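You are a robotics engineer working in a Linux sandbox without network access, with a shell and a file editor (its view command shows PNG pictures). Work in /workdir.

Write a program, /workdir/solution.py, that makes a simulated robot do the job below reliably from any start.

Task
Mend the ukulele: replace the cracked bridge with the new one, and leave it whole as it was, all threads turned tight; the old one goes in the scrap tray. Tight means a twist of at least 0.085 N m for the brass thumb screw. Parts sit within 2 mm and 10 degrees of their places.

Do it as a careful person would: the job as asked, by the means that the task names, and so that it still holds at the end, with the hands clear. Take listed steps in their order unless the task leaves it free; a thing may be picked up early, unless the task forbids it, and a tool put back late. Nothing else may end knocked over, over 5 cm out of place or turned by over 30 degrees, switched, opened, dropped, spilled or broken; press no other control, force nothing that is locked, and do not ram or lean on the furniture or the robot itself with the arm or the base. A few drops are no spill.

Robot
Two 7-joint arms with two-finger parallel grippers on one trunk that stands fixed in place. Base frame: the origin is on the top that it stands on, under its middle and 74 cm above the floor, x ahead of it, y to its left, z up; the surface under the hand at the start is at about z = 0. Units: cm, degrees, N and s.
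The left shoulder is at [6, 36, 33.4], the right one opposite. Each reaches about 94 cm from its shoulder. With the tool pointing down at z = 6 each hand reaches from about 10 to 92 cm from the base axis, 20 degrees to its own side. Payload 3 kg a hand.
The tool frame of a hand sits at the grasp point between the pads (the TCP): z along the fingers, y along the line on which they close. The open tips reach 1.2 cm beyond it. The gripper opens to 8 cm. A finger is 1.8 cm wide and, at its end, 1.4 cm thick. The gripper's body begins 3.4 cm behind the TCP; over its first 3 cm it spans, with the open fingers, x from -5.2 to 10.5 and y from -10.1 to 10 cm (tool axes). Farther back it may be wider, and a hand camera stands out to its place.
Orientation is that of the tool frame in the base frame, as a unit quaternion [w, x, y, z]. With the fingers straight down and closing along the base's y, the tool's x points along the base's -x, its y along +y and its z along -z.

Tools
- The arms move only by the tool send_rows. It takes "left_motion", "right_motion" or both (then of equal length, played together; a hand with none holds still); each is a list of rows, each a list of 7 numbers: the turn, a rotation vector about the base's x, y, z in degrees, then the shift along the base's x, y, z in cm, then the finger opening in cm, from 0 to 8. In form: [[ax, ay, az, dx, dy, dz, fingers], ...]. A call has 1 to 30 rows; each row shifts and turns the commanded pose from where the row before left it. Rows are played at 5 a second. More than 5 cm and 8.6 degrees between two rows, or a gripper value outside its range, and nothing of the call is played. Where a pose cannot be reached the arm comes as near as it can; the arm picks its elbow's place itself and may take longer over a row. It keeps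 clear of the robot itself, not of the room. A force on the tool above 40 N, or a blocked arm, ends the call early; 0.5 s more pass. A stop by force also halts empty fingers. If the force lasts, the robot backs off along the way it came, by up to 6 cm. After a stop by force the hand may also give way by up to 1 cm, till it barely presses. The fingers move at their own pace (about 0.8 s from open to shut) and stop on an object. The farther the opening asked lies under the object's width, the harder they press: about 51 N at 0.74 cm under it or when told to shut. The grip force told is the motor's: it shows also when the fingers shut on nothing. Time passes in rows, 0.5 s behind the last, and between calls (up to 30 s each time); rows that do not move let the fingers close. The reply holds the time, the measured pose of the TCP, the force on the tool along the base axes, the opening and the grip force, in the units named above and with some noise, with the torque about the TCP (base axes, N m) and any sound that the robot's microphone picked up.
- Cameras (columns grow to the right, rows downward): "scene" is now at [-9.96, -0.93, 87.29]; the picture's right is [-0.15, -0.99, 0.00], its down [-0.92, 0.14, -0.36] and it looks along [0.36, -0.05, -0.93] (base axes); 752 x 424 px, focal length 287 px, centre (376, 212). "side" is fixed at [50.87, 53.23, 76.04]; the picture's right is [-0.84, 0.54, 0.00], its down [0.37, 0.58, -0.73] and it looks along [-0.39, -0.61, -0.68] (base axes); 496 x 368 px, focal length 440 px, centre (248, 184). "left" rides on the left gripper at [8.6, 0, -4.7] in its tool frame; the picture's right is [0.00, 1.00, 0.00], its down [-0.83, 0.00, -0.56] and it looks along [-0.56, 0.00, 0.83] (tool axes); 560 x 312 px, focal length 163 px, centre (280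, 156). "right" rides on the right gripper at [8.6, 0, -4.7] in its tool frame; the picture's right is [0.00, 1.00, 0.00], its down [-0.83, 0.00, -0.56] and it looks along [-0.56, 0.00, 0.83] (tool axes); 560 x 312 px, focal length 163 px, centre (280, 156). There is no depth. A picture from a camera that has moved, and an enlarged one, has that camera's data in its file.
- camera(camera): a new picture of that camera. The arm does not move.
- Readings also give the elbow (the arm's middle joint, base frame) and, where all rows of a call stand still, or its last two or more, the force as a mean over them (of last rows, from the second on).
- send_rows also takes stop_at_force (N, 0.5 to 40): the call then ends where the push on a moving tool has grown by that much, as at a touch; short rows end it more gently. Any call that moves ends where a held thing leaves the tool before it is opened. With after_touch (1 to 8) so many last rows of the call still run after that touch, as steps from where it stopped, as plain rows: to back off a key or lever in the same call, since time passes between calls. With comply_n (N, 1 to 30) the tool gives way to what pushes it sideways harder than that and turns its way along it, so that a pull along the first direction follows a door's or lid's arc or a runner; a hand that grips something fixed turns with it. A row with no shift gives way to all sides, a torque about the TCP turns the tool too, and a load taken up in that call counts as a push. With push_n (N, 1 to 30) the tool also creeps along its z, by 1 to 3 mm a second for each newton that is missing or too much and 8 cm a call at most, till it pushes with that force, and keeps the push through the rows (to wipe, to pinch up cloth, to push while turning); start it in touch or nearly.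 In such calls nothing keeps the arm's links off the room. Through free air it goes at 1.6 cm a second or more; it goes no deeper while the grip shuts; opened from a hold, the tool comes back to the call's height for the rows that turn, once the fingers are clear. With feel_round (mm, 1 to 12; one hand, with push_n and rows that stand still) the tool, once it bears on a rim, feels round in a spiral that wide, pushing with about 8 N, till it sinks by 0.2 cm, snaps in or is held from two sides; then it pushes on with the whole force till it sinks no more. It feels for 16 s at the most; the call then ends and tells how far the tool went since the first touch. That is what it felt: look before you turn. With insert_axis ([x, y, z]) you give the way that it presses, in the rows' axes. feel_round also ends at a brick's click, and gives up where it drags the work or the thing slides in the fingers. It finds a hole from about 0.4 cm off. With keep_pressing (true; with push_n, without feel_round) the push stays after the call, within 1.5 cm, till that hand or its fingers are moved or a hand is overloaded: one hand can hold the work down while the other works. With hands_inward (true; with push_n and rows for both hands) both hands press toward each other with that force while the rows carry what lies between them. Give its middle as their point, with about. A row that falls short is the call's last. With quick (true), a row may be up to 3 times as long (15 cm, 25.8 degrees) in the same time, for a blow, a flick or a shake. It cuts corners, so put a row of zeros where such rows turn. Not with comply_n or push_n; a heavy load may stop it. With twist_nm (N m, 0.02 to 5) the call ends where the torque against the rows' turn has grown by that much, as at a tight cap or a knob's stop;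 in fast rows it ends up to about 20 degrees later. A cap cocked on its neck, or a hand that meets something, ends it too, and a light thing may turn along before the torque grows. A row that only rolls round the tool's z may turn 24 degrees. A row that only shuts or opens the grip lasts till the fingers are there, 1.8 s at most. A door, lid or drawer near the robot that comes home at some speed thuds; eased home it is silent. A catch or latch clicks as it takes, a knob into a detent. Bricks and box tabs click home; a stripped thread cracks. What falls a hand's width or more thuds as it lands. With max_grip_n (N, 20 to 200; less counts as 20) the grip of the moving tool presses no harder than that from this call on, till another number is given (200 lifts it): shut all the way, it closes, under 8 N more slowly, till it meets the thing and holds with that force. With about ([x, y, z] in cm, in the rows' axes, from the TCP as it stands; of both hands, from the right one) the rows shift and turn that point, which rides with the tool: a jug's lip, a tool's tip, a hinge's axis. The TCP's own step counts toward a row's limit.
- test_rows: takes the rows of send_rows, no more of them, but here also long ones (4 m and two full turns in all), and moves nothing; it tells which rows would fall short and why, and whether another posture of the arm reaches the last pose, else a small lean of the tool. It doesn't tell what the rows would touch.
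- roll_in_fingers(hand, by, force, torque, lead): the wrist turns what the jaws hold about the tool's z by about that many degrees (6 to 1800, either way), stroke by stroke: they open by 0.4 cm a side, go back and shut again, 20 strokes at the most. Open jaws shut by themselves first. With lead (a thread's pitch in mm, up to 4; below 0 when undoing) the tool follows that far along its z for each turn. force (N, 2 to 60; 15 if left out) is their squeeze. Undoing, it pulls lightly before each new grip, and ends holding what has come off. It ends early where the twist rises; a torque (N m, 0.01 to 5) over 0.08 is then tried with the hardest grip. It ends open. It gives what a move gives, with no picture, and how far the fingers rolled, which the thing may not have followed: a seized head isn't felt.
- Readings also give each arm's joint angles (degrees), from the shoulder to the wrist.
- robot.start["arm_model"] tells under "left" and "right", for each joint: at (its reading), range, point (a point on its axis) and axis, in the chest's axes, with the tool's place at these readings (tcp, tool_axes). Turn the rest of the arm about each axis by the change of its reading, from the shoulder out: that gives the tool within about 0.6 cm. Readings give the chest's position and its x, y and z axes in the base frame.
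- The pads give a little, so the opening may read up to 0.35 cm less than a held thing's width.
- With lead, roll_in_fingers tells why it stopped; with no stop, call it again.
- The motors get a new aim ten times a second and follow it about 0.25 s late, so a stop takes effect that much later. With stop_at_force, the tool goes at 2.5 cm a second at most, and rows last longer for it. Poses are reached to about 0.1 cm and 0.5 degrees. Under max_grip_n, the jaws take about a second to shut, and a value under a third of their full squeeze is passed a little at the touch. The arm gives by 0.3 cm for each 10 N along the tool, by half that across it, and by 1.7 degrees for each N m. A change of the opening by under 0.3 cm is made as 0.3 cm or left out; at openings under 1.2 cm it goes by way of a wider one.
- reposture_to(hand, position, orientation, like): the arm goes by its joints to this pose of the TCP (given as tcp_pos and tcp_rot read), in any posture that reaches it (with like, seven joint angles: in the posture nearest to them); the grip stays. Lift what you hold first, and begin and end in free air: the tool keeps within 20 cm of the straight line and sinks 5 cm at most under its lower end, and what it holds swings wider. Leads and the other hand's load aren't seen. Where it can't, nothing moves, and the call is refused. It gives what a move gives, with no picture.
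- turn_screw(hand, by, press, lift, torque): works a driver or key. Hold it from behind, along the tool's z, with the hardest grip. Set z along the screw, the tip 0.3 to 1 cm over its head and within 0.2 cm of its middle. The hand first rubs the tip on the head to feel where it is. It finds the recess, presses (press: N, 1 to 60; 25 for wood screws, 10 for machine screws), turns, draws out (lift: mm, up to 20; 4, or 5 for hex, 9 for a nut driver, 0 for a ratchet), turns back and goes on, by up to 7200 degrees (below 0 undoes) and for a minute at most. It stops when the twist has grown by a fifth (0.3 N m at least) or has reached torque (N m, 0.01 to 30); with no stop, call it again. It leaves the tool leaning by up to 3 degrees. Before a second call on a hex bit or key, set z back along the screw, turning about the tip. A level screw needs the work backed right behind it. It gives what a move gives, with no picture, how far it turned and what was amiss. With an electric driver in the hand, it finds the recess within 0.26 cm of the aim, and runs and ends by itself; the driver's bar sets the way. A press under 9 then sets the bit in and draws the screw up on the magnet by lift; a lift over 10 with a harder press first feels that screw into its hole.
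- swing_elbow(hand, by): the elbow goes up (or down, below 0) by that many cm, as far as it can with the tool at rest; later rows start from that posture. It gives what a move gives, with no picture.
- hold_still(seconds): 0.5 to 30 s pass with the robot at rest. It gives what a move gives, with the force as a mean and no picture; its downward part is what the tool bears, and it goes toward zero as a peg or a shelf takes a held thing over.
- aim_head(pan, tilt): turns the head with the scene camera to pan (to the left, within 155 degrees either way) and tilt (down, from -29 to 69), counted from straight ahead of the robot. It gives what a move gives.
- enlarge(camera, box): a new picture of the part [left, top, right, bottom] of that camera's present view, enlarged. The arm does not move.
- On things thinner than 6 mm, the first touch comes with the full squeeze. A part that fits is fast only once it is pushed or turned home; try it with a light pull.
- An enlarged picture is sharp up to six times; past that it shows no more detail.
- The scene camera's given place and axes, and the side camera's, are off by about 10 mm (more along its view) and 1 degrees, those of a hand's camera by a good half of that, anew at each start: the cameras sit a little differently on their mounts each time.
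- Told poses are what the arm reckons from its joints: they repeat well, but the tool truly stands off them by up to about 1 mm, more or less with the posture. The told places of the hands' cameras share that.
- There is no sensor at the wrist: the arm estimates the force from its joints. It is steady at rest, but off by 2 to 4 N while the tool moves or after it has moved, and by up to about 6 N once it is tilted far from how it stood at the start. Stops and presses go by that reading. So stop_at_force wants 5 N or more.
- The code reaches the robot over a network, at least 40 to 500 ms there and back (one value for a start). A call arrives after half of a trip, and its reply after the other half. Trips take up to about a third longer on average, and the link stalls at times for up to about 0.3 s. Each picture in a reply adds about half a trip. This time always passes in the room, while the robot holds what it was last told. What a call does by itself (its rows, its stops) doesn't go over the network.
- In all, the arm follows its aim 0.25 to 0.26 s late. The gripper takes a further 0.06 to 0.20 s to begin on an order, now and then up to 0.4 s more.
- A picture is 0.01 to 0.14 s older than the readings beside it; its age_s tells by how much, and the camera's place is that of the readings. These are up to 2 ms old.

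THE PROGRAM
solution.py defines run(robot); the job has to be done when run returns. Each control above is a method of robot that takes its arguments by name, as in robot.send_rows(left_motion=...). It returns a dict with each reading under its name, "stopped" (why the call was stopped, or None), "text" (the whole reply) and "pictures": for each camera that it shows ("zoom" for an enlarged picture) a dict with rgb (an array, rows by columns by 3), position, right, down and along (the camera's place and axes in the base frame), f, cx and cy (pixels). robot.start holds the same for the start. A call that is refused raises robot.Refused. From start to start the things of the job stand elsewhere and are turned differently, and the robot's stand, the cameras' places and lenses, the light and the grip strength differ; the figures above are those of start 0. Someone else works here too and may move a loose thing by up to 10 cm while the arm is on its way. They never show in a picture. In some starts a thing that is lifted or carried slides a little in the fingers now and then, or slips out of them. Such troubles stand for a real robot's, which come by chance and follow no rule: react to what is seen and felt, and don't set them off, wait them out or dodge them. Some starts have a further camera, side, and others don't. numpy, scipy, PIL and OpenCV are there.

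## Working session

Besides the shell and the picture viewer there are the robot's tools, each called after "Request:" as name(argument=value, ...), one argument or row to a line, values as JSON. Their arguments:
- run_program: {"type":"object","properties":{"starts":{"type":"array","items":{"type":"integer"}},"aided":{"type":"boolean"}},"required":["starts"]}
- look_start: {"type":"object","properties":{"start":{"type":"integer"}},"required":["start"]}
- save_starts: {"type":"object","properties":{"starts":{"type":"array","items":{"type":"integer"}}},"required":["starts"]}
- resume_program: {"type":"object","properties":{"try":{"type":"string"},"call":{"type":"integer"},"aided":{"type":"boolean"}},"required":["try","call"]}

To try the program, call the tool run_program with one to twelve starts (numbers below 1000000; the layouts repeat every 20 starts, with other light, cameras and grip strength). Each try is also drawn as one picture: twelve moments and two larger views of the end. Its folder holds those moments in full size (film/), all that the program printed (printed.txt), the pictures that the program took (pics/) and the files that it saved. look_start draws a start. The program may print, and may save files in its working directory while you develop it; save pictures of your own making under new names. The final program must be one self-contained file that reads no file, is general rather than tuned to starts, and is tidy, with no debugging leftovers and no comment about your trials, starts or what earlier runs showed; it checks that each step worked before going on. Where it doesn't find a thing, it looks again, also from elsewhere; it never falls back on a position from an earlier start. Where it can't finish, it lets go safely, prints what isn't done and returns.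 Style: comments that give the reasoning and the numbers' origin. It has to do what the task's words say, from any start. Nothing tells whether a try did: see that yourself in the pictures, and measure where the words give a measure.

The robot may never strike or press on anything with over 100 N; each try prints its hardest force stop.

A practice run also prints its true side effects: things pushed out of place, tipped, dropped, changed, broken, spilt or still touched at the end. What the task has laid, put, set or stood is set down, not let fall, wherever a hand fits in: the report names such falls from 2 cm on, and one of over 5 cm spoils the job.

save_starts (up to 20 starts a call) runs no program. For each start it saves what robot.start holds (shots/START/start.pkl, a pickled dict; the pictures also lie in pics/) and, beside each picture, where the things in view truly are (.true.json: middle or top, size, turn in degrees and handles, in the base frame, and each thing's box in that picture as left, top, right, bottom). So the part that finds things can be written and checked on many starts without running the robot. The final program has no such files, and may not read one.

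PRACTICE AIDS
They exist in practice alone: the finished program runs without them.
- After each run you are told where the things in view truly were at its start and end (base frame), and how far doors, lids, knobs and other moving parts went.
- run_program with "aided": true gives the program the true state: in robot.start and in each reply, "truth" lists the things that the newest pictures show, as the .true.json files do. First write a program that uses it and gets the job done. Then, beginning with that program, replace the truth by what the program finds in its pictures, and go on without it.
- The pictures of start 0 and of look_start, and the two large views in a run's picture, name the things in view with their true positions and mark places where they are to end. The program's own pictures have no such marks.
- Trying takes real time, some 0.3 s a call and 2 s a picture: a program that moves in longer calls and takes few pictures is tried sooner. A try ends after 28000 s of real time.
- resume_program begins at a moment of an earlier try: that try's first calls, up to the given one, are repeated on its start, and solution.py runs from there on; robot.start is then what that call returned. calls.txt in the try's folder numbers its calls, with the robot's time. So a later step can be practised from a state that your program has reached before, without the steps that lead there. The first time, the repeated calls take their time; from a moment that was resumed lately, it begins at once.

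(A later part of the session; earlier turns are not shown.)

View /workdir/runs/002_start0/pics/001_zoom.png

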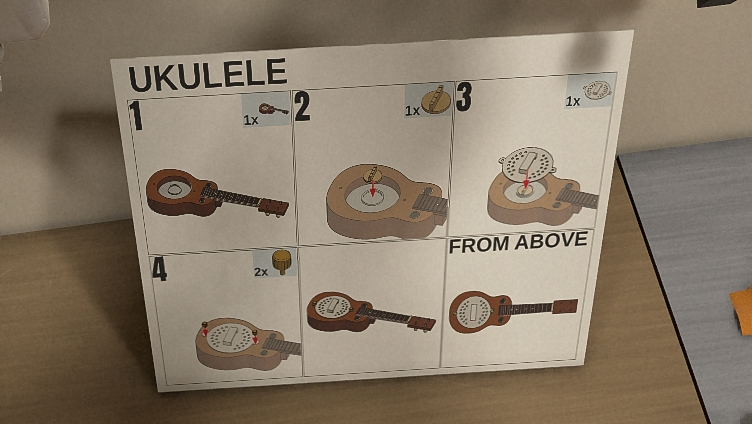

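View /workdir/runs/002_start0/pics/002_zoom.png

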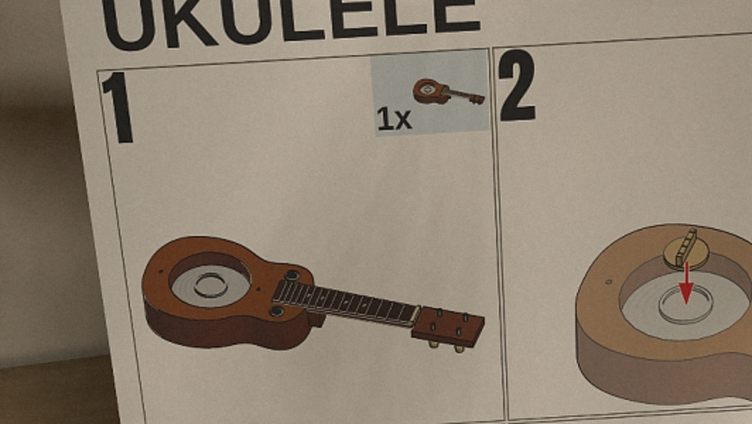

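View /workdir/runs/002_start0/pics/003_zoom.png

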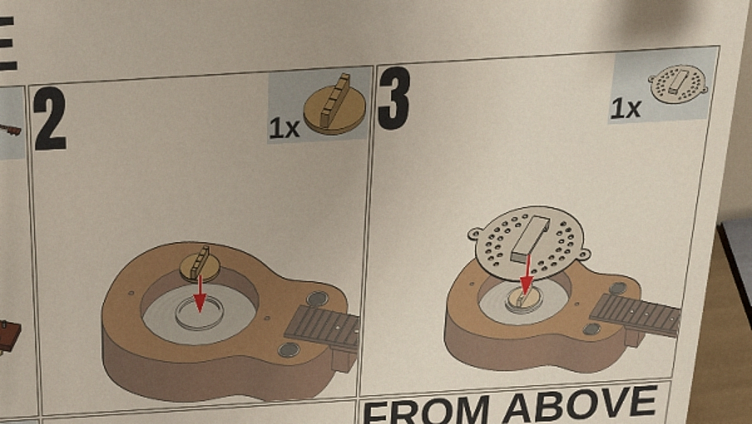

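View /workdir/runs/002_start0/pics/005_zoom.png

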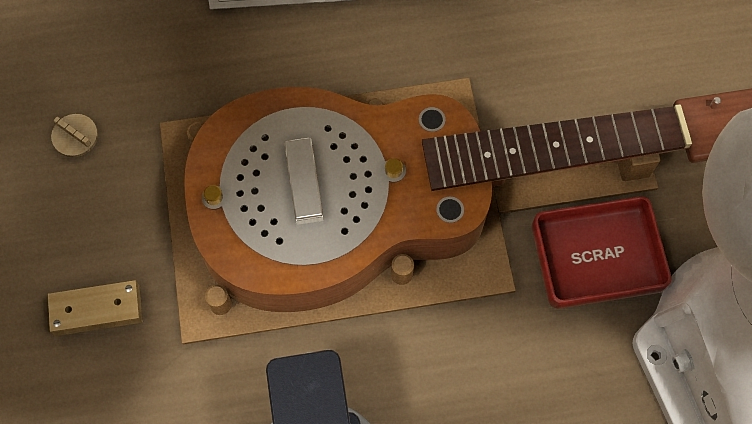

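View /workdir/runs/002_start0/pics/006_zoom.png

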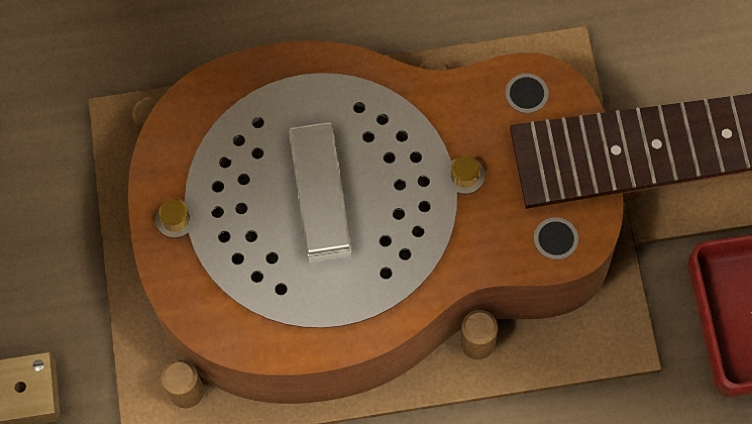

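View /workdir/runs/002_start0/pics/009_zoom.png

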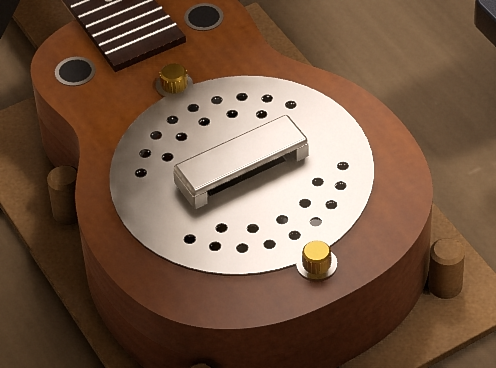

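View /workdir/runs/002_start0/pics/010_zoom.png

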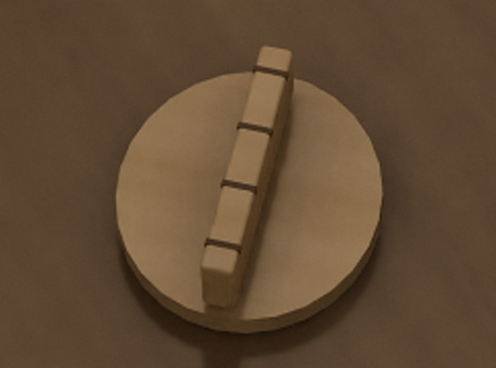

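View /workdir/runs/002_start0/pics/011_zoom.png

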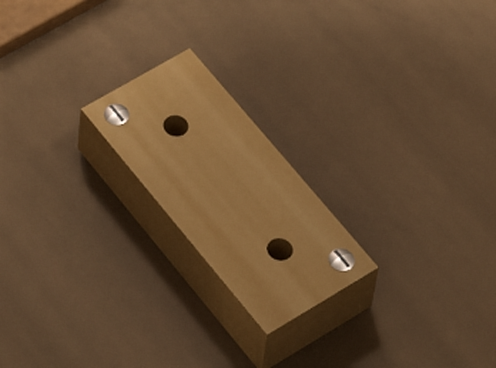

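View /workdir/runs/002_start0/film.png

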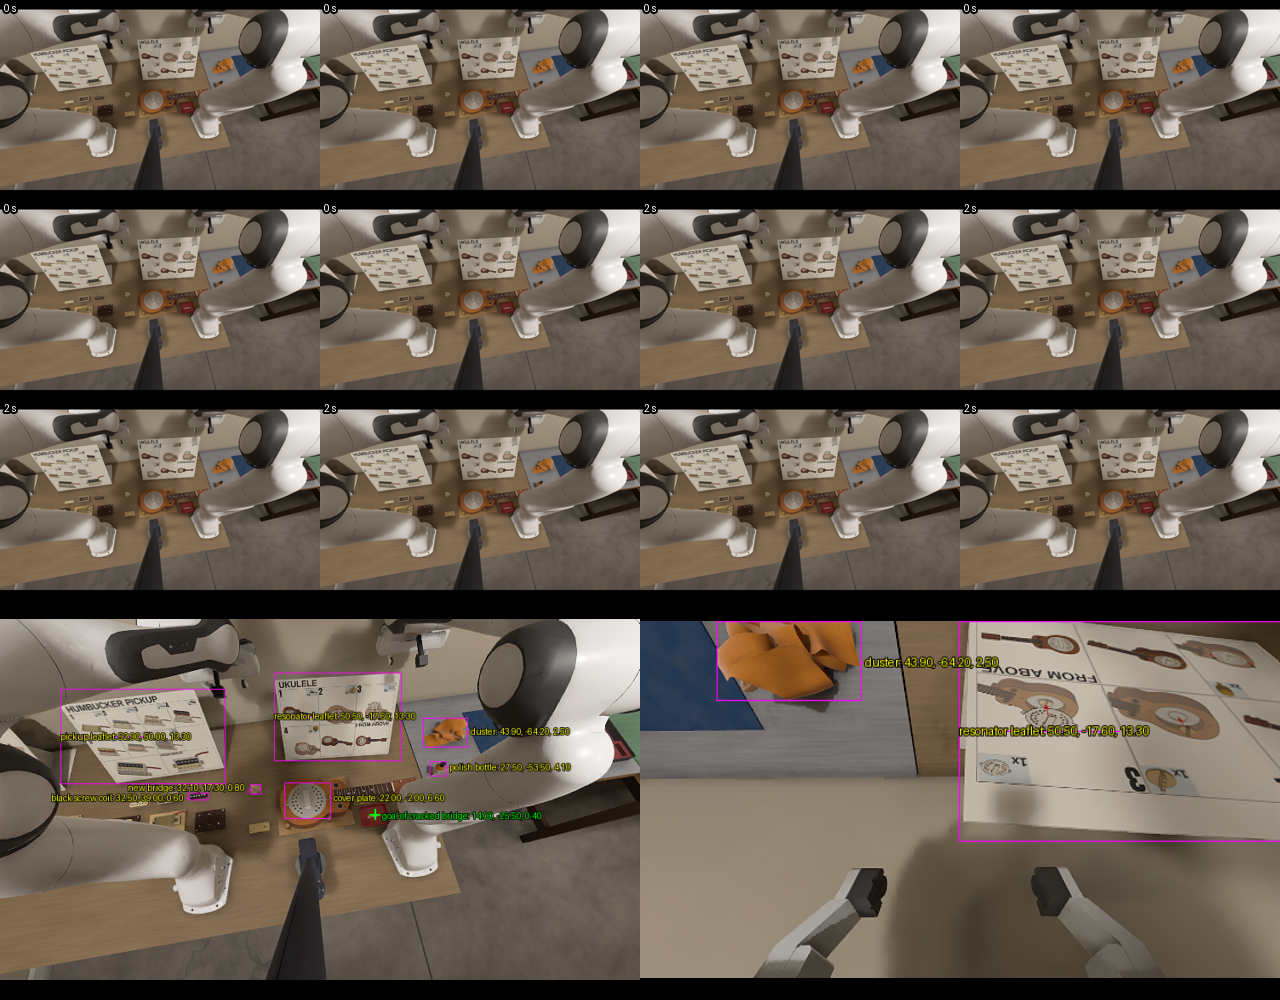

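```bash
cd /workdir; cat > /tmp/a.py <<'E'
import pickle,numpy as np
from PIL import Image
ims=[]
for s in range(20):
    d=pickle.load(open(f'shots/{s}/start.pkl','rb'))
    import json,glob
    T={}
    for f in glob.glob(f'shots/{s}/pics/*.true.json'):
        for t in json.load(open(f))['things']:
            T[(t['name'],tuple(t.get('centre',t.get('top'))))]=t
    print('==',s,list(d['pictures']),d['left_tcp_pos'],d['right_tcp_pos'],d['head pan, tilt'],d['pictures']['scene']['position'],d['pictures']['scene']['f'],d['pictures']['left']['f'], d['chest position'])
    for k in sorted(T): print('   ',k,T[k].get('yaw'),T[k].get('size'),T[k].get('foot_top_z'))
    ims.append(d['pictures']['scene']['rgb'])
for k in range(4):
    sub=ims[k*6:k*6+6]
    while len(sub)<6: sub.append(np.zeros_like(ims[0]))
    Image.fromarray(np.vstack([np.hstack(sub[i*2:i*2+2]) for i in range(3)])).save(f'pics/all{k}.png')
E
python3 /tmp/a.py
```

```text
== 0 ['scene', 'right', 'left', 'side'] [49.23, 15.51, 34.4] [54.98, -39.18, 30.98] [-8.7, 68.9] [-9.96 -0.93 87.29] 287.3 162.6 [0.01, -0.02, 33.4]
    ('black screw coil', (32.5, 39.0, 0.6)) -90.0 [6.8, 1.8, 1.1] [0.0, 1.1]
    ('brass thumb screw', (22.0, -9.3, 6.2)) -90.0 [1.4, 1.4, 2.1] [5.2, 7.3]
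    ('brass thumb screw', (22.0, 5.3, 6.2)) -90.0 [1.4, 1.4, 2.1] [5.2, 7.3]
    ('cover plate', (22.0, -2.0, 6.6)) -90.0 [16.6, 13.6, 2.2] [5.5, 7.7]
    ('duster', (43.9, -64.2, 2.5)) None None None
    ('new bridge', (32.1, 17.3, 0.8)) -45.0 [4.0, 4.0, 1.6] [0.0, 1.6]
    ('pickup leaflet', (52.9, 50.0, 13.3)) -90.0 [42.0, 19.3, 26.5] [0.0, 26.5]
    ('polish bottle', (27.5, -53.5, 4.1)) -90.0 [3.2, 3.2, 8.2] [0.0, 8.2]
    ('resonator leaflet', (50.5, -17.6, 13.3)) -95.0 [42.0, 19.3, 26.5] [0.0, 26.5]
    ('scrap tray', (14.0, -25.5, 0.4)) 90.0 [9.0, 7.0] None
== 1 ['scene', 'right', 'left', 'side'] [50.1, 14.49, 30.45] [55.3, -34.28, 30.1] [6.0, 65.5] [-9.4   0.69 87.68] 345.3 162.6 [0.01, -0.01, 33.41]
    ('black screw coil', (42.5, 39.0, 0.6)) -90.0 [6.8, 1.8, 1.1] [0.0, 1.1]
    ('brass thumb screw', (32.0, -9.3, 6.2)) -90.0 [1.4, 1.4, 2.1] [5.2, 7.3]
    ('brass thumb screw', (32.0, 5.3, 6.2)) -90.0 [1.4, 1.4, 2.1] [5.2, 7.3]
    ('cover plate', (32.0, -2.0, 6.6)) -90.0 [16.6, 13.6, 2.2] [5.5, 7.7]
    ('cracked bridge', (32.0, -2.0, 5.8)) -90.0 [4.0, 4.0, 1.6] [5.0, 6.6]
    ('duster', (53.9, -64.2, 2.5)) None None None
    ('new bridge', (42.0, 22.9, 0.8)) -127.0 [4.0, 4.0, 1.6] [0.0, 1.6]
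    ('oil vial', (31.0, -54.5, 3.0)) -90.0 [2.2, 2.2, 6.0] [0.0, 6.0]
    ('pickup leaflet', (62.9, 50.0, 13.3)) -90.0 [42.0, 19.3, 26.5] [0.0, 26.5]
    ('polish bottle', (37.5, -53.5, 4.1)) -90.0 [3.2, 3.2, 8.2] [0.0, 8.2]
    ('resonator leaflet', (60.8, -18.1, 13.3)) -88.0 [42.0, 19.3, 26.5] [0.0, 26.5]
    ('resonator ukulele', (32.0, -17.7, 3.9)) -90.0 [50.6, 17.7, 6.5] [0.6, 7.1]
    ('scrap tray', (24.0, -25.5, 0.4)) 90.0 [9.0, 7.0] None
    ('scrap tray', (24.0, -25.5, 1.1)) -90.0 [10.0, 8.0, 2.2] [0.0, 2.2]
== 2 ['scene', 'right', 'left', 'side'] [59.73, 19.3, 34.91] [50.02, -28.49, 28.95] [-8.6, 64.0] [-9.22 -1.03 87.86] 325.7 162.6 [-0.02, 0.01, 33.41]
    ('black screw coil', (42.5, 39.0, 0.6)) -90.0 [6.8, 1.8, 1.1] [0.0, 1.1]
    ('brass thumb screw', (32.0, -9.3, 6.2)) -90.0 [1.4, 1.4, 2.1] [5.2, 7.3]
    ('brass thumb screw', (32.0, 5.3, 6.2)) -90.0 [1.4, 1.4, 2.1] [5.2, 7.3]
    ('cover plate', (32.0, -2.0, 6.6)) -90.0 [16.6, 13.6, 2.2] [5.5, 7.7]
    ('cracked bridge', (32.0, -2.0, 5.8)) -90.0 [4.0, 4.0, 1.6] [5.0, 6.6]
    ('duster', (53.9, -64.3, 2.5)) None None None
    ('new bridge', (42.8, 21.3, 0.8)) 93.0 [4.0, 4.0, 1.6] [0.0, 1.6]
    ('oil vial', (31.0, -54.5, 3.0)) -90.0 [2.2, 2.2, 6.0] [0.0, 6.0]
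    ('pickup leaflet', (62.9, 50.0, 13.3)) -90.0 [42.0, 19.3, 26.5] [0.0, 26.5]
    ('polish bottle', (37.5, -53.5, 4.1)) -90.0 [3.2, 3.2, 8.2] [0.0, 8.2]
    ('resonator leaflet', (60.0, -17.9, 13.3)) -98.0 [42.0, 19.3, 26.5] [0.0, 26.5]
    ('resonator ukulele', (32.0, -17.7, 3.9)) -90.0 [50.6, 17.7, 6.5] [0.6, 7.1]
    ('scrap tray', (24.0, -25.5, 0.4)) 90.0 [9.0, 7.0] None
    ('scrap tray', (24.0, -25.5, 1.1)) -90.0 [10.0, 8.0, 2.2] [0.0, 2.2]
== 3 ['scene', 'right', 'left', 'side'] [57.75, 29.23, 28.73] [56.06, -14.67, 33.66] [-16.6, 70.7] [-10.41  -1.68  87.11] 260.7 162.6 [0.0, -0.01, 33.4]
    ('black screw coil', (32.5, 44.0, 0.6)) -90.0 [6.8, 1.8, 1.1] [0.0, 1.1]
    ('brass thumb screw', (22.0, -4.3, 6.2)) -90.0 [1.4, 1.4, 2.1] [5.2, 7.3]
    ('brass thumb screw', (22.0, 10.3, 6.2)) -90.0 [1.4, 1.4, 2.1] [5.2, 7.3]
    ('cover plate', (22.0, 3.0, 6.6)) -90.0 [16.6, 13.6, 2.2] [5.5, 7.7]
    ('cracked bridge', (22.0, 3.0, 5.8)) -90.0 [4.0, 4.0, 1.6] [5.0, 6.6]
    ('new bridge', (27.7, 20.9, 0.8)) 159.0 [4.0, 4.0, 1.6] [0.0, 1.6]
    ('pickup leaflet', (52.9, 55.0, 13.3)) -90.0 [42.0, 19.3, 26.5] [0.0, 26.5]
    ('resonator leaflet', (46.0, 6.8, 13.3)) -95.0 [42.0, 19.3, 26.5] [0.0, 26.5]
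    ('scrap tray', (14.0, -20.5, 0.4)) 90.0 [9.0, 7.0] None
== 4 ['scene', 'right', 'left', 'side'] [54.79, 16.98, 26.95] [56.99, -29.23, 36.4] [-13.1, 64.2] [-9.36 -1.55 87.83] 279.5 162.6 [0.01, 0.0, 33.41]
    ('black screw coil', (42.5, 39.0, 0.6)) -90.0 [6.8, 1.8, 1.1] [0.0, 1.1]
    ('brass thumb screw', (32.0, -9.3, 6.2)) -90.0 [1.4, 1.4, 2.1] [5.2, 7.3]
    ('brass thumb screw', (32.0, 5.3, 6.2)) -90.0 [1.4, 1.4, 2.1] [5.2, 7.3]
    ('cover plate', (32.0, -2.0, 6.6)) -90.0 [16.6, 13.6, 2.2] [5.5, 7.7]
    ('cracked bridge', (32.0, -2.0, 5.8)) -90.0 [4.0, 4.0, 1.6] [5.0, 6.6]
    ('new bridge', (33.8, 16.3, 0.8)) -15.0 [4.0, 4.0, 1.6] [0.0, 1.6]
    ('open nickel cover', (43.0, 50.0, 0.9)) -90.0 [7.3, 4.0, 1.7] [0.0, 1.7]
    ('pickup leaflet', (62.9, 50.0, 13.3)) -90.0 [42.0, 19.3, 26.5] [0.0, 26.5]
    ('resonator leaflet', (53.8, -2.1, 13.3)) -88.0 [42.0, 19.3, 26.5] [0.0, 26.5]
    ('resonator ukulele', (32.0, -17.7, 3.9)) -90.0 [50.6, 17.7, 6.5] [0.6, 7.1]
    ('scrap tray', (24.0, -25.5, 0.4)) 90.0 [9.0, 7.0] None
== 5 ['scene', 'right', 'left', 'side'] [47.85, 8.21, 36.34] [45.83, -24.89, 34.36] [-24.1, 70.6] [-10.66  -2.39  87.12] 335.0 162.6 [0.01, 0.01, 33.41]
    ('brass thumb screw', (22.0, -9.3, 6.2)) -90.0 [1.4, 1.4, 2.1] [5.2, 7.3]
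    ('brass thumb screw', (22.0, 5.3, 6.2)) -90.0 [1.4, 1.4, 2.1] [5.2, 7.3]
    ('cover plate', (22.0, -2.0, 6.6)) -90.0 [16.6, 13.6, 2.2] [5.5, 7.7]
    ('cracked bridge', (22.0, -2.0, 5.8)) -90.0 [4.0, 4.0, 1.6] [5.0, 6.6]
    ('new bridge', (35.9, 13.6, 0.8)) -12.0 [4.0, 4.0, 1.6] [0.0, 1.6]
    ('resonator leaflet', (45.0, -17.3, 13.3)) -87.0 [42.0, 19.3, 26.5] [0.0, 26.5]
    ('resonator ukulele', (22.0, -17.7, 3.9)) -90.0 [50.6, 17.7, 6.5] [0.6, 7.1]
    ('scrap tray', (14.0, -25.5, 0.4)) 90.0 [9.0, 7.0] None
== 6 ['scene', 'right', 'left', 'side'] [47.4, 10.6, 36.3] [53.53, -28.85, 29.69] [-6.6, 68.9] [-9.92 -0.71 87.29] 273.1 162.6 [-0.0, -0.01, 33.41]
    ('brass thumb screw', (22.0, -9.3, 6.2)) -90.0 [1.4, 1.4, 2.1] [5.2, 7.3]
    ('brass thumb screw', (22.0, 5.3, 6.2)) -90.0 [1.4, 1.4, 2.1] [5.2, 7.3]
    ('cover plate', (22.0, -2.0, 6.6)) -90.0 [16.6, 13.6, 2.2] [5.5, 7.7]
    ('cracked bridge', (22.0, -2.0, 5.8)) -90.0 [4.0, 4.0, 1.6] [5.0, 6.6]
    ('new bridge', (24.1, 21.8, 0.8)) 51.0 [4.0, 4.0, 1.6] [0.0, 1.6]
    ('polish bottle', (27.5, -53.5, 4.1)) -90.0 [3.2, 3.2, 8.2] [0.0, 8.2]
    ('resonator leaflet', (47.6, -20.6, 13.3)) -104.0 [42.0, 19.3, 26.5] [0.0, 26.5]
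    ('scrap tray', (14.0, -25.5, 0.4)) 90.0 [9.0, 7.0] None
== 7 ['scene', 'right', 'left', 'side'] [54.2, 14.05, 32.48] [44.62, -29.78, 26.5] [-20.0, 60.6] [-9.1  -2.51 88.27] 347.5 162.6 [-0.0, 0.01, 33.4]
    ('brass thumb screw', (22.0, -9.3, 6.2)) -90.0 [1.4, 1.4, 2.1] [5.2, 7.3]
    ('brass thumb screw', (22.0, 5.3, 6.2)) -90.0 [1.4, 1.4, 2.1] [5.2, 7.3]
    ('cover plate', (22.0, -2.0, 6.6)) -90.0 [16.6, 13.6, 2.2] [5.5, 7.7]
    ('cracked bridge', (22.0, -2.0, 5.8)) -90.0 [4.0, 4.0, 1.6] [5.0, 6.6]
    ('duster', (43.9, -64.3, 2.5)) None None None
    ('new bridge', (31.2, 20.3, 0.8)) 81.0 [4.0, 4.0, 1.6] [0.0, 1.6]
    ('oil vial', (21.0, -54.5, 3.0)) -90.0 [2.2, 2.2, 6.0] [0.0, 6.0]
    ('pickup leaflet', (52.9, 50.0, 13.3)) -90.0 [42.0, 19.3, 26.5] [0.0, 26.5]
    ('polish bottle', (27.5, -53.5, 4.1)) -90.0 [3.2, 3.2, 8.2] [0.0, 8.2]
    ('resonator leaflet', (47.6, -11.0, 13.3)) -79.0 [42.0, 19.3, 26.5] [0.0, 26.5]
    ('resonator ukulele', (22.0, -17.7, 3.9)) -90.0 [50.6, 17.7, 6.5] [0.6, 7.1]
    ('scrap tray', (14.0, -25.5, 0.4)) 90.0 [9.0, 7.0] None
    ('scrap tray', (14.0, -25.5, 1.1)) -90.0 [10.0, 8.0, 2.2] [0.0, 2.2]
== 8 ['scene', 'right', 'left', 'side'] [49.82, 18.5, 36.82] [48.02, -27.38, 30.8] [-2.5, 64.6] [-9.25 -0.3  87.77] 297.5 162.6 [-0.01, -0.01, 33.4]
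    ('black screw coil', (42.5, 39.0, 0.6)) -90.0 [6.8, 1.8, 1.1] [0.0, 1.1]
    ('brass thumb screw', (32.0, -9.3, 6.2)) -90.0 [1.4, 1.4, 2.1] [5.2, 7.3]
    ('brass thumb screw', (32.0, 5.3, 6.2)) -90.0 [1.4, 1.4, 2.1] [5.2, 7.3]
    ('cover plate', (32.0, -2.0, 6.6)) -90.0 [16.6, 13.6, 2.2] [5.5, 7.7]
    ('cracked bridge', (32.0, -2.0, 5.8)) -90.0 [4.0, 4.0, 1.6] [5.0, 6.6]
    ('new bridge', (33.9, 12.9, 0.8)) -128.0 [4.0, 4.0, 1.6] [0.0, 1.6]
    ('oil vial', (31.0, -54.5, 3.0)) -90.0 [2.2, 2.2, 6.0] [0.0, 6.0]
    ('pickup leaflet', (62.9, 50.0, 13.3)) -90.0 [42.0, 19.3, 26.5] [0.0, 26.5]
    ('polish bottle', (37.5, -53.5, 4.1)) -90.0 [3.2, 3.2, 8.2] [0.0, 8.2]
    ('resonator leaflet', (61.6, -0.1, 13.3)) -92.0 [42.0, 19.3, 26.5] [0.0, 26.5]
    ('resonator ukulele', (32.0, -17.7, 3.9)) -90.0 [50.6, 17.7, 6.5] [0.6, 7.1]
    ('scrap tray', (24.0, -25.5, 0.4)) 90.0 [9.0, 7.0] None
    ('scrap tray', (24.0, -25.5, 1.1)) -90.0 [10.0, 8.0, 2.2] [0.0, 2.2]
== 9 ['scene', 'right', 'left', 'side'] [62.43, 13.57, 36.31] [53.6, -31.78, 37.1] [2.4, 60.6] [-8.67  0.32 88.28] 269.0 162.6 [0.0, -0.01, 33.39]
    ('brass thumb screw', (27.0, -9.3, 6.2)) -90.0 [1.4, 1.4, 2.1] [5.2, 7.3]
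    ('brass thumb screw', (27.0, 5.3, 6.2)) -90.0 [1.4, 1.4, 2.1] [5.2, 7.3]
    ('cover plate', (27.0, -2.0, 6.6)) -90.0 [16.6, 13.6, 2.2] [5.5, 7.7]
    ('new bridge', (29.3, 23.1, 0.8)) -155.0 [4.0, 4.0, 1.6] [0.0, 1.6]
    ('resonator leaflet', (54.8, 0.1, 13.3)) -83.0 [42.0, 19.3, 26.5] [0.0, 26.5]
    ('scrap tray', (19.0, -25.5, 0.4)) 90.0 [9.0, 7.0] None
== 10 ['scene', 'right', 'left', 'side'] [54.26, 13.79, 28.33] [49.07, -38.24, 36.93] [-13.1, 68.8] [-10.02  -1.39  87.31] 254.6 162.6 [-0.01, -0.0, 33.4]
    ('black screw coil', (32.5, 39.0, 0.6)) -90.0 [6.8, 1.8, 1.1] [0.0, 1.1]
    ('brass thumb screw', (22.0, -9.3, 6.2)) -90.0 [1.4, 1.4, 2.1] [5.2, 7.3]
    ('brass thumb screw', (22.0, 5.3, 6.2)) -90.0 [1.4, 1.4, 2.1] [5.2, 7.3]
    ('cover plate', (22.0, -2.0, 6.6)) -90.0 [16.6, 13.6, 2.2] [5.5, 7.7]
    ('cracked bridge', (22.0, -2.0, 5.8)) -90.0 [4.0, 4.0, 1.6] [5.0, 6.6]
    ('duster', (43.9, -64.2, 2.5)) None None None
    ('new bridge', (22.1, 13.9, 0.8)) -41.0 [4.0, 4.0, 1.6] [0.0, 1.6]
    ('pickup leaflet', (52.9, 50.0, 13.3)) -90.0 [42.0, 19.3, 26.5] [0.0, 26.5]
    ('polish bottle', (27.5, -53.5, 4.1)) -90.0 [3.2, 3.2, 8.2] [0.0, 8.2]
    ('resonator leaflet', (49.0, -3.4, 13.3)) -101.0 [42.0, 19.3, 26.5] [0.0, 26.5]
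    ('scrap tray', (14.0, -25.5, 0.4)) 90.0 [9.0, 7.0] None
== 11 ['scene', 'right', 'left', 'side'] [57.79, 33.87, 28.0] [52.87, -21.42, 31.7] [-8.6, 65.3] [-9.42 -0.99 87.7 ] 267.9 162.6 [0.01, -0.01, 33.41]
    ('black screw coil', (37.5, 44.0, 0.6)) -90.0 [6.8, 1.8, 1.1] [0.0, 1.1]
    ('brass thumb screw', (27.0, -4.3, 6.2)) -90.0 [1.4, 1.4, 2.1] [5.2, 7.3]
    ('brass thumb screw', (27.0, 10.3, 6.2)) -90.0 [1.4, 1.4, 2.1] [5.2, 7.3]
    ('cover plate', (27.0, 3.0, 6.6)) -90.0 [16.6, 13.6, 2.2] [5.5, 7.7]
    ('cracked bridge', (27.0, 3.0, 5.8)) -90.0 [4.0, 4.0, 1.6] [5.0, 6.6]
    ('new bridge', (42.0, 17.2, 0.8)) 131.0 [4.0, 4.0, 1.6] [0.0, 1.6]
    ('open nickel cover', (38.0, 55.0, 0.9)) -90.0 [7.3, 4.0, 1.7] [0.0, 1.7]
    ('pickup base plate', (29.0, 53.7, 2.4)) -90.0 [11.5, 5.3, 2.5] [1.2, 3.7]
    ('pickup leaflet', (57.8, 55.0, 13.3)) -90.0 [42.0, 19.3, 26.5] [0.0, 26.5]
    ('polish bottle', (32.5, -48.5, 4.1)) -90.0 [3.2, 3.2, 8.2] [0.0, 8.2]
    ('resonator leaflet', (48.3, -10.5, 13.3)) -92.0 [42.0, 19.3, 26.5] [0.0, 26.5]
    ('resonator ukulele', (27.0, -12.7, 3.9)) -90.0 [50.6, 17.7, 6.5] [0.6, 7.1]
    ('scrap tray', (19.0, -20.5, 0.4)) 90.0 [9.0, 7.0] None
== 12 ['scene', 'right', 'left', 'side'] [57.8, 35.1, 28.35] [60.75, -17.9, 35.79] [10.3, 68.0] [-9.85  1.12 87.38] 258.8 162.6 [-0.01, 0.0, 33.42]
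    ('black screw coil', (37.5, 44.0, 0.6)) -90.0 [6.8, 1.8, 1.1] [0.0, 1.1]
    ('brass thumb screw', (27.0, -4.3, 6.2)) -90.0 [1.4, 1.4, 2.1] [5.2, 7.3]
    ('brass thumb screw', (27.0, 10.3, 6.2)) -90.0 [1.4, 1.4, 2.1] [5.2, 7.3]
    ('cover plate', (27.0, 3.0, 6.6)) -90.0 [16.6, 13.6, 2.2] [5.5, 7.7]
    ('new bridge', (33.4, 22.4, 0.8)) -15.0 [4.0, 4.0, 1.6] [0.0, 1.6]
    ('open nickel cover', (38.0, 55.0, 0.9)) -90.0 [7.3, 4.0, 1.7] [0.0, 1.7]
    ('pickup base plate', (29.1, 53.7, 2.4)) -90.0 [11.5, 5.3, 2.5] [1.2, 3.7]
    ('pickup leaflet', (57.9, 55.0, 13.3)) -90.0 [42.0, 19.3, 26.5] [0.0, 26.5]
    ('resonator leaflet', (51.2, -3.3, 13.3)) -89.0 [42.0, 19.3, 26.5] [0.0, 26.5]
    ('scrap tray', (19.0, -20.5, 0.4)) 90.0 [9.0, 7.0] None
== 13 ['scene', 'right', 'left', 'side'] [63.41, 24.91, 35.47] [56.63, -16.95, 30.98] [12.6, 60.2] [-8.78  1.61 88.32] 282.0 162.6 [0.0, -0.02, 33.41]
    ('brass thumb screw', (27.0, -4.3, 6.2)) -90.0 [1.4, 1.4, 2.1] [5.2, 7.3]
    ('brass thumb screw', (27.0, 10.3, 6.2)) -90.0 [1.4, 1.4, 2.1] [5.2, 7.3]
    ('cover plate', (27.0, 3.0, 6.6)) -90.0 [16.6, 13.6, 2.2] [5.5, 7.7]
    ('cracked bridge', (27.0, 3.0, 5.8)) -90.0 [4.0, 4.0, 1.6] [5.0, 6.6]
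    ('new bridge', (35.4, 21.1, 0.8)) 86.0 [4.0, 4.0, 1.6] [0.0, 1.6]
    ('pickup leaflet', (57.9, 55.0, 13.3)) -90.0 [42.0, 19.3, 26.5] [0.0, 26.5]
    ('resonator leaflet', (52.1, -3.3, 13.3)) -98.0 [42.0, 19.3, 26.5] [0.0, 26.5]
    ('resonator ukulele', (27.0, -12.7, 3.9)) -90.0 [50.6, 17.7, 6.5] [0.6, 7.1]
    ('scrap tray', (19.0, -20.5, 0.4)) 90.0 [9.0, 7.0] None
== 14 ['scene', 'right', 'left', 'side'] [54.85, 11.08, 30.33] [48.47, -34.42, 28.19] [-9.8, 68.9] [-9.97 -1.05 87.29] 308.6 162.6 [0.01, 0.01, 33.41]
    ('brass thumb screw', (22.0, -9.3, 6.2)) -90.0 [1.4, 1.4, 2.1] [5.2, 7.3]
    ('brass thumb screw', (22.0, 5.3, 6.2)) -90.0 [1.4, 1.4, 2.1] [5.2, 7.3]
    ('cover plate', (22.0, -2.0, 6.6)) -90.0 [16.6, 13.6, 2.2] [5.5, 7.7]
    ('cracked bridge', (22.0, -2.0, 5.8)) -90.0 [4.0, 4.0, 1.6] [5.0, 6.6]
    ('duster', (43.9, -64.2, 2.5)) None None None
    ('new bridge', (23.4, 13.0, 0.8)) 97.0 [4.0, 4.0, 1.6] [0.0, 1.6]
    ('oil vial', (21.0, -54.5, 3.0)) -90.0 [2.2, 2.2, 6.0] [0.0, 6.0]
    ('pickup leaflet', (52.9, 50.0, 13.3)) -90.0 [42.0, 19.3, 26.5] [0.0, 26.5]
    ('polish bottle', (27.5, -53.5, 4.1)) -90.0 [3.2, 3.2, 8.2] [0.0, 8.2]
    ('resonator leaflet', (46.6, -6.6, 13.3)) -102.0 [42.0, 19.3, 26.5] [0.0, 26.5]
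    ('scrap tray', (14.0, -25.5, 0.4)) 90.0 [9.0, 7.0] None
    ('scrap tray', (14.0, -25.5, 1.1)) -90.0 [10.0, 8.0, 2.2] [0.0, 2.2]
== 15 ['scene', 'right', 'left', 'side'] [47.57, 28.61, 33.21] [59.8, -23.49, 28.83] [-5.4, 65.4] [-9.39 -0.63 87.69] 291.3 162.6 [-0.0, -0.0, 33.41]
    ('black screw coil', (37.5, 44.0, 0.6)) -90.0 [6.8, 1.8, 1.1] [0.0, 1.1]
    ('brass thumb screw', (27.0, -4.3, 6.2)) -90.0 [1.4, 1.4, 2.1] [5.2, 7.3]
    ('brass thumb screw', (27.0, 10.3, 6.2)) -90.0 [1.4, 1.4, 2.1] [5.2, 7.3]
    ('cover plate', (27.0, 3.0, 6.6)) -90.0 [16.6, 13.6, 2.2] [5.5, 7.7]
    ('new bridge', (31.5, 27.1, 0.8)) 158.0 [4.0, 4.0, 1.6] [0.0, 1.6]
    ('open nickel cover', (38.0, 55.0, 0.9)) -90.0 [7.3, 4.0, 1.7] [0.0, 1.7]
    ('pickup base plate', (29.1, 53.7, 2.4)) -90.0 [11.5, 5.3, 2.5] [1.2, 3.7]
    ('pickup leaflet', (57.9, 55.0, 13.3)) -90.0 [42.0, 19.3, 26.5] [0.0, 26.5]
    ('polish bottle', (32.5, -48.5, 4.1)) -90.0 [3.2, 3.2, 8.2] [0.0, 8.2]
    ('resonator leaflet', (56.9, 0.7, 13.3)) -88.0 [42.0, 19.3, 26.5] [0.0, 26.5]
    ('scrap tray', (19.0, -20.5, 0.4)) 90.0 [9.0, 7.0] None
== 16 ['scene', 'right', 'left', 'side'] [63.88, 15.02, 33.61] [51.91, -33.73, 34.75] [1.9, 64.0] [-9.15  0.22 87.85] 291.8 162.6 [-0.0, -0.01, 33.4]
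    ('brass thumb screw', (32.0, -9.3, 6.2)) -90.0 [1.4, 1.4, 2.1] [5.2, 7.3]
    ('brass thumb screw', (32.0, 5.3, 6.2)) -90.0 [1.4, 1.4, 2.1] [5.2, 7.3]
    ('cover plate', (32.0, -2.0, 6.6)) -90.0 [16.6, 13.6, 2.2] [5.5, 7.7]
    ('cracked bridge', (32.0, -2.0, 5.8)) -90.0 [4.0, 4.0, 1.6] [5.0, 6.6]
    ('duster', (53.9, -64.2, 2.5)) None None None
    ('new bridge', (44.3, 22.3, 0.8)) -37.0 [4.0, 4.0, 1.6] [0.0, 1.6]
    ('oil vial', (31.0, -54.5, 3.0)) -90.0 [2.2, 2.2, 6.0] [0.0, 6.0]
    ('pickup leaflet', (62.9, 50.0, 13.3)) -90.0 [42.0, 19.3, 26.5] [0.0, 26.5]
    ('polish bottle', (37.5, -53.5, 4.1)) -90.0 [3.2, 3.2, 8.2] [0.0, 8.2]
    ('resonator leaflet', (56.1, -4.5, 13.3)) -96.0 [42.0, 19.3, 26.5] [0.0, 26.5]
    ('scrap tray', (24.0, -25.5, 0.4)) 90.0 [9.0, 7.0] None
    ('scrap tray', (24.0, -25.5, 1.1)) -90.0 [10.0, 8.0, 2.2] [0.0, 2.2]
== 17 ['scene', 'right', 'left', 'side'] [49.99, 25.63, 33.17] [63.55, -20.11, 28.34] [-13.2, 65.3] [-9.51 -1.53 87.7 ] 333.6 162.6 [0.0, 0.01, 33.39]
    ('black screw coil', (42.5, 44.0, 0.6)) -90.0 [6.8, 1.8, 1.1] [0.0, 1.1]
    ('brass thumb screw', (32.0, -4.3, 6.2)) -90.0 [1.4, 1.4, 2.1] [5.2, 7.3]
    ('brass thumb screw', (32.0, 10.3, 6.2)) -90.0 [1.4, 1.4, 2.1] [5.2, 7.3]
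    ('cover plate', (32.0, 3.0, 6.6)) -90.0 [16.6, 13.6, 2.2] [5.5, 7.7]
    ('cracked bridge', (32.0, 3.0, 5.8)) -90.0 [4.0, 4.0, 1.6] [5.0, 6.6]
    ('new bridge', (45.9, 18.6, 0.8)) -90.0 [4.0, 4.0, 1.6] [0.0, 1.6]
    ('open nickel cover', (43.0, 55.0, 0.9)) -90.0 [7.3, 4.0, 1.7] [0.0, 1.7]
    ('pickup leaflet', (62.9, 55.0, 13.3)) -90.0 [42.0, 19.3, 26.5] [0.0, 26.5]
    ('resonator leaflet', (58.6, -13.6, 13.3)) -81.0 [42.0, 19.3, 26.5] [0.0, 26.5]
    ('resonator ukulele', (32.0, -12.7, 3.9)) -90.0 [50.6, 17.7, 6.5] [0.6, 7.1]
    ('scrap tray', (24.0, -20.5, 0.4)) 90.0 [9.0, 7.0] None
== 18 ['scene', 'right', 'left', 'side'] [59.15, 14.45, 35.39] [54.62, -29.12, 26.36] [11.4, 70.2] [-10.21   1.17  87.16] 255.4 162.6 [-0.01, -0.01, 33.39]
    ('brass thumb screw', (27.0, -9.3, 6.2)) -90.0 [1.4, 1.4, 2.1] [5.2, 7.3]
    ('brass thumb screw', (27.0, 5.3, 6.2)) -90.0 [1.4, 1.4, 2.1] [5.2, 7.3]
    ('cover plate', (27.0, -2.0, 6.6)) -90.0 [16.6, 13.6, 2.2] [5.5, 7.7]
    ('cracked bridge', (27.0, -2.0, 5.8)) -90.0 [4.0, 4.0, 1.6] [5.0, 6.6]
    ('duster', (48.9, -64.3, 2.5)) None None None
    ('new bridge', (25.0, 23.3, 0.8)) 42.0 [4.0, 4.0, 1.6] [0.0, 1.6]
    ('pickup leaflet', (57.9, 50.0, 13.3)) -90.0 [42.0, 19.3, 26.5] [0.0, 26.5]
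    ('polish bottle', (32.5, -53.5, 4.1)) -90.0 [3.2, 3.2, 8.2] [0.0, 8.2]
    ('resonator leaflet', (48.6, 0.3, 13.3)) -89.0 [42.0, 19.3, 26.5] [0.0, 26.5]
    ('resonator ukulele', (27.0, -17.7, 3.9)) -90.0 [50.6, 17.7, 6.5] [0.6, 7.1]
    ('scrap tray', (19.0, -25.5, 0.4)) 90.0 [9.0, 7.0] None
    ('scrap tray', (19.0, -25.5, 1.1)) -90.0 [10.0, 8.0, 2.2] [0.0, 2.2]
== 19 ['scene', 'right', 'left', 'side'] [55.11, 9.76, 36.59] [58.1, -33.09, 27.9] [-7.2, 68.8] [-9.92 -0.77 87.3 ] 343.1 162.6 [-0.01, 0.0, 33.41]
    ('brass thumb screw', (22.0, -9.3, 6.2)) -90.0 [1.4, 1.4, 2.1] [5.2, 7.3]
    ('brass thumb screw', (22.0, 5.3, 6.2)) -90.0 [1.4, 1.4, 2.1] [5.2, 7.3]
    ('cover plate', (22.0, -2.0, 6.6)) -90.0 [16.6, 13.6, 2.2] [5.5, 7.7]
    ('cracked bridge', (22.0, -2.0, 5.8)) -90.0 [4.0, 4.0, 1.6] [5.0, 6.6]
    ('duster', (43.9, -64.2, 2.5)) None None None
    ('new bridge', (23.3, 18.6, 0.8)) 137.0 [4.0, 4.0, 1.6] [0.0, 1.6]
    ('polish bottle', (27.5, -53.5, 4.1)) -90.0 [3.2, 3.2, 8.2] [0.0, 8.2]
    ('resonator leaflet', (49.4, -21.0, 13.3)) -88.0 [42.0, 19.3, 26.5] [0.0, 26.5]
    ('scrap tray', (14.0, -25.5, 0.4)) 90.0 [9.0, 7.0] None
```

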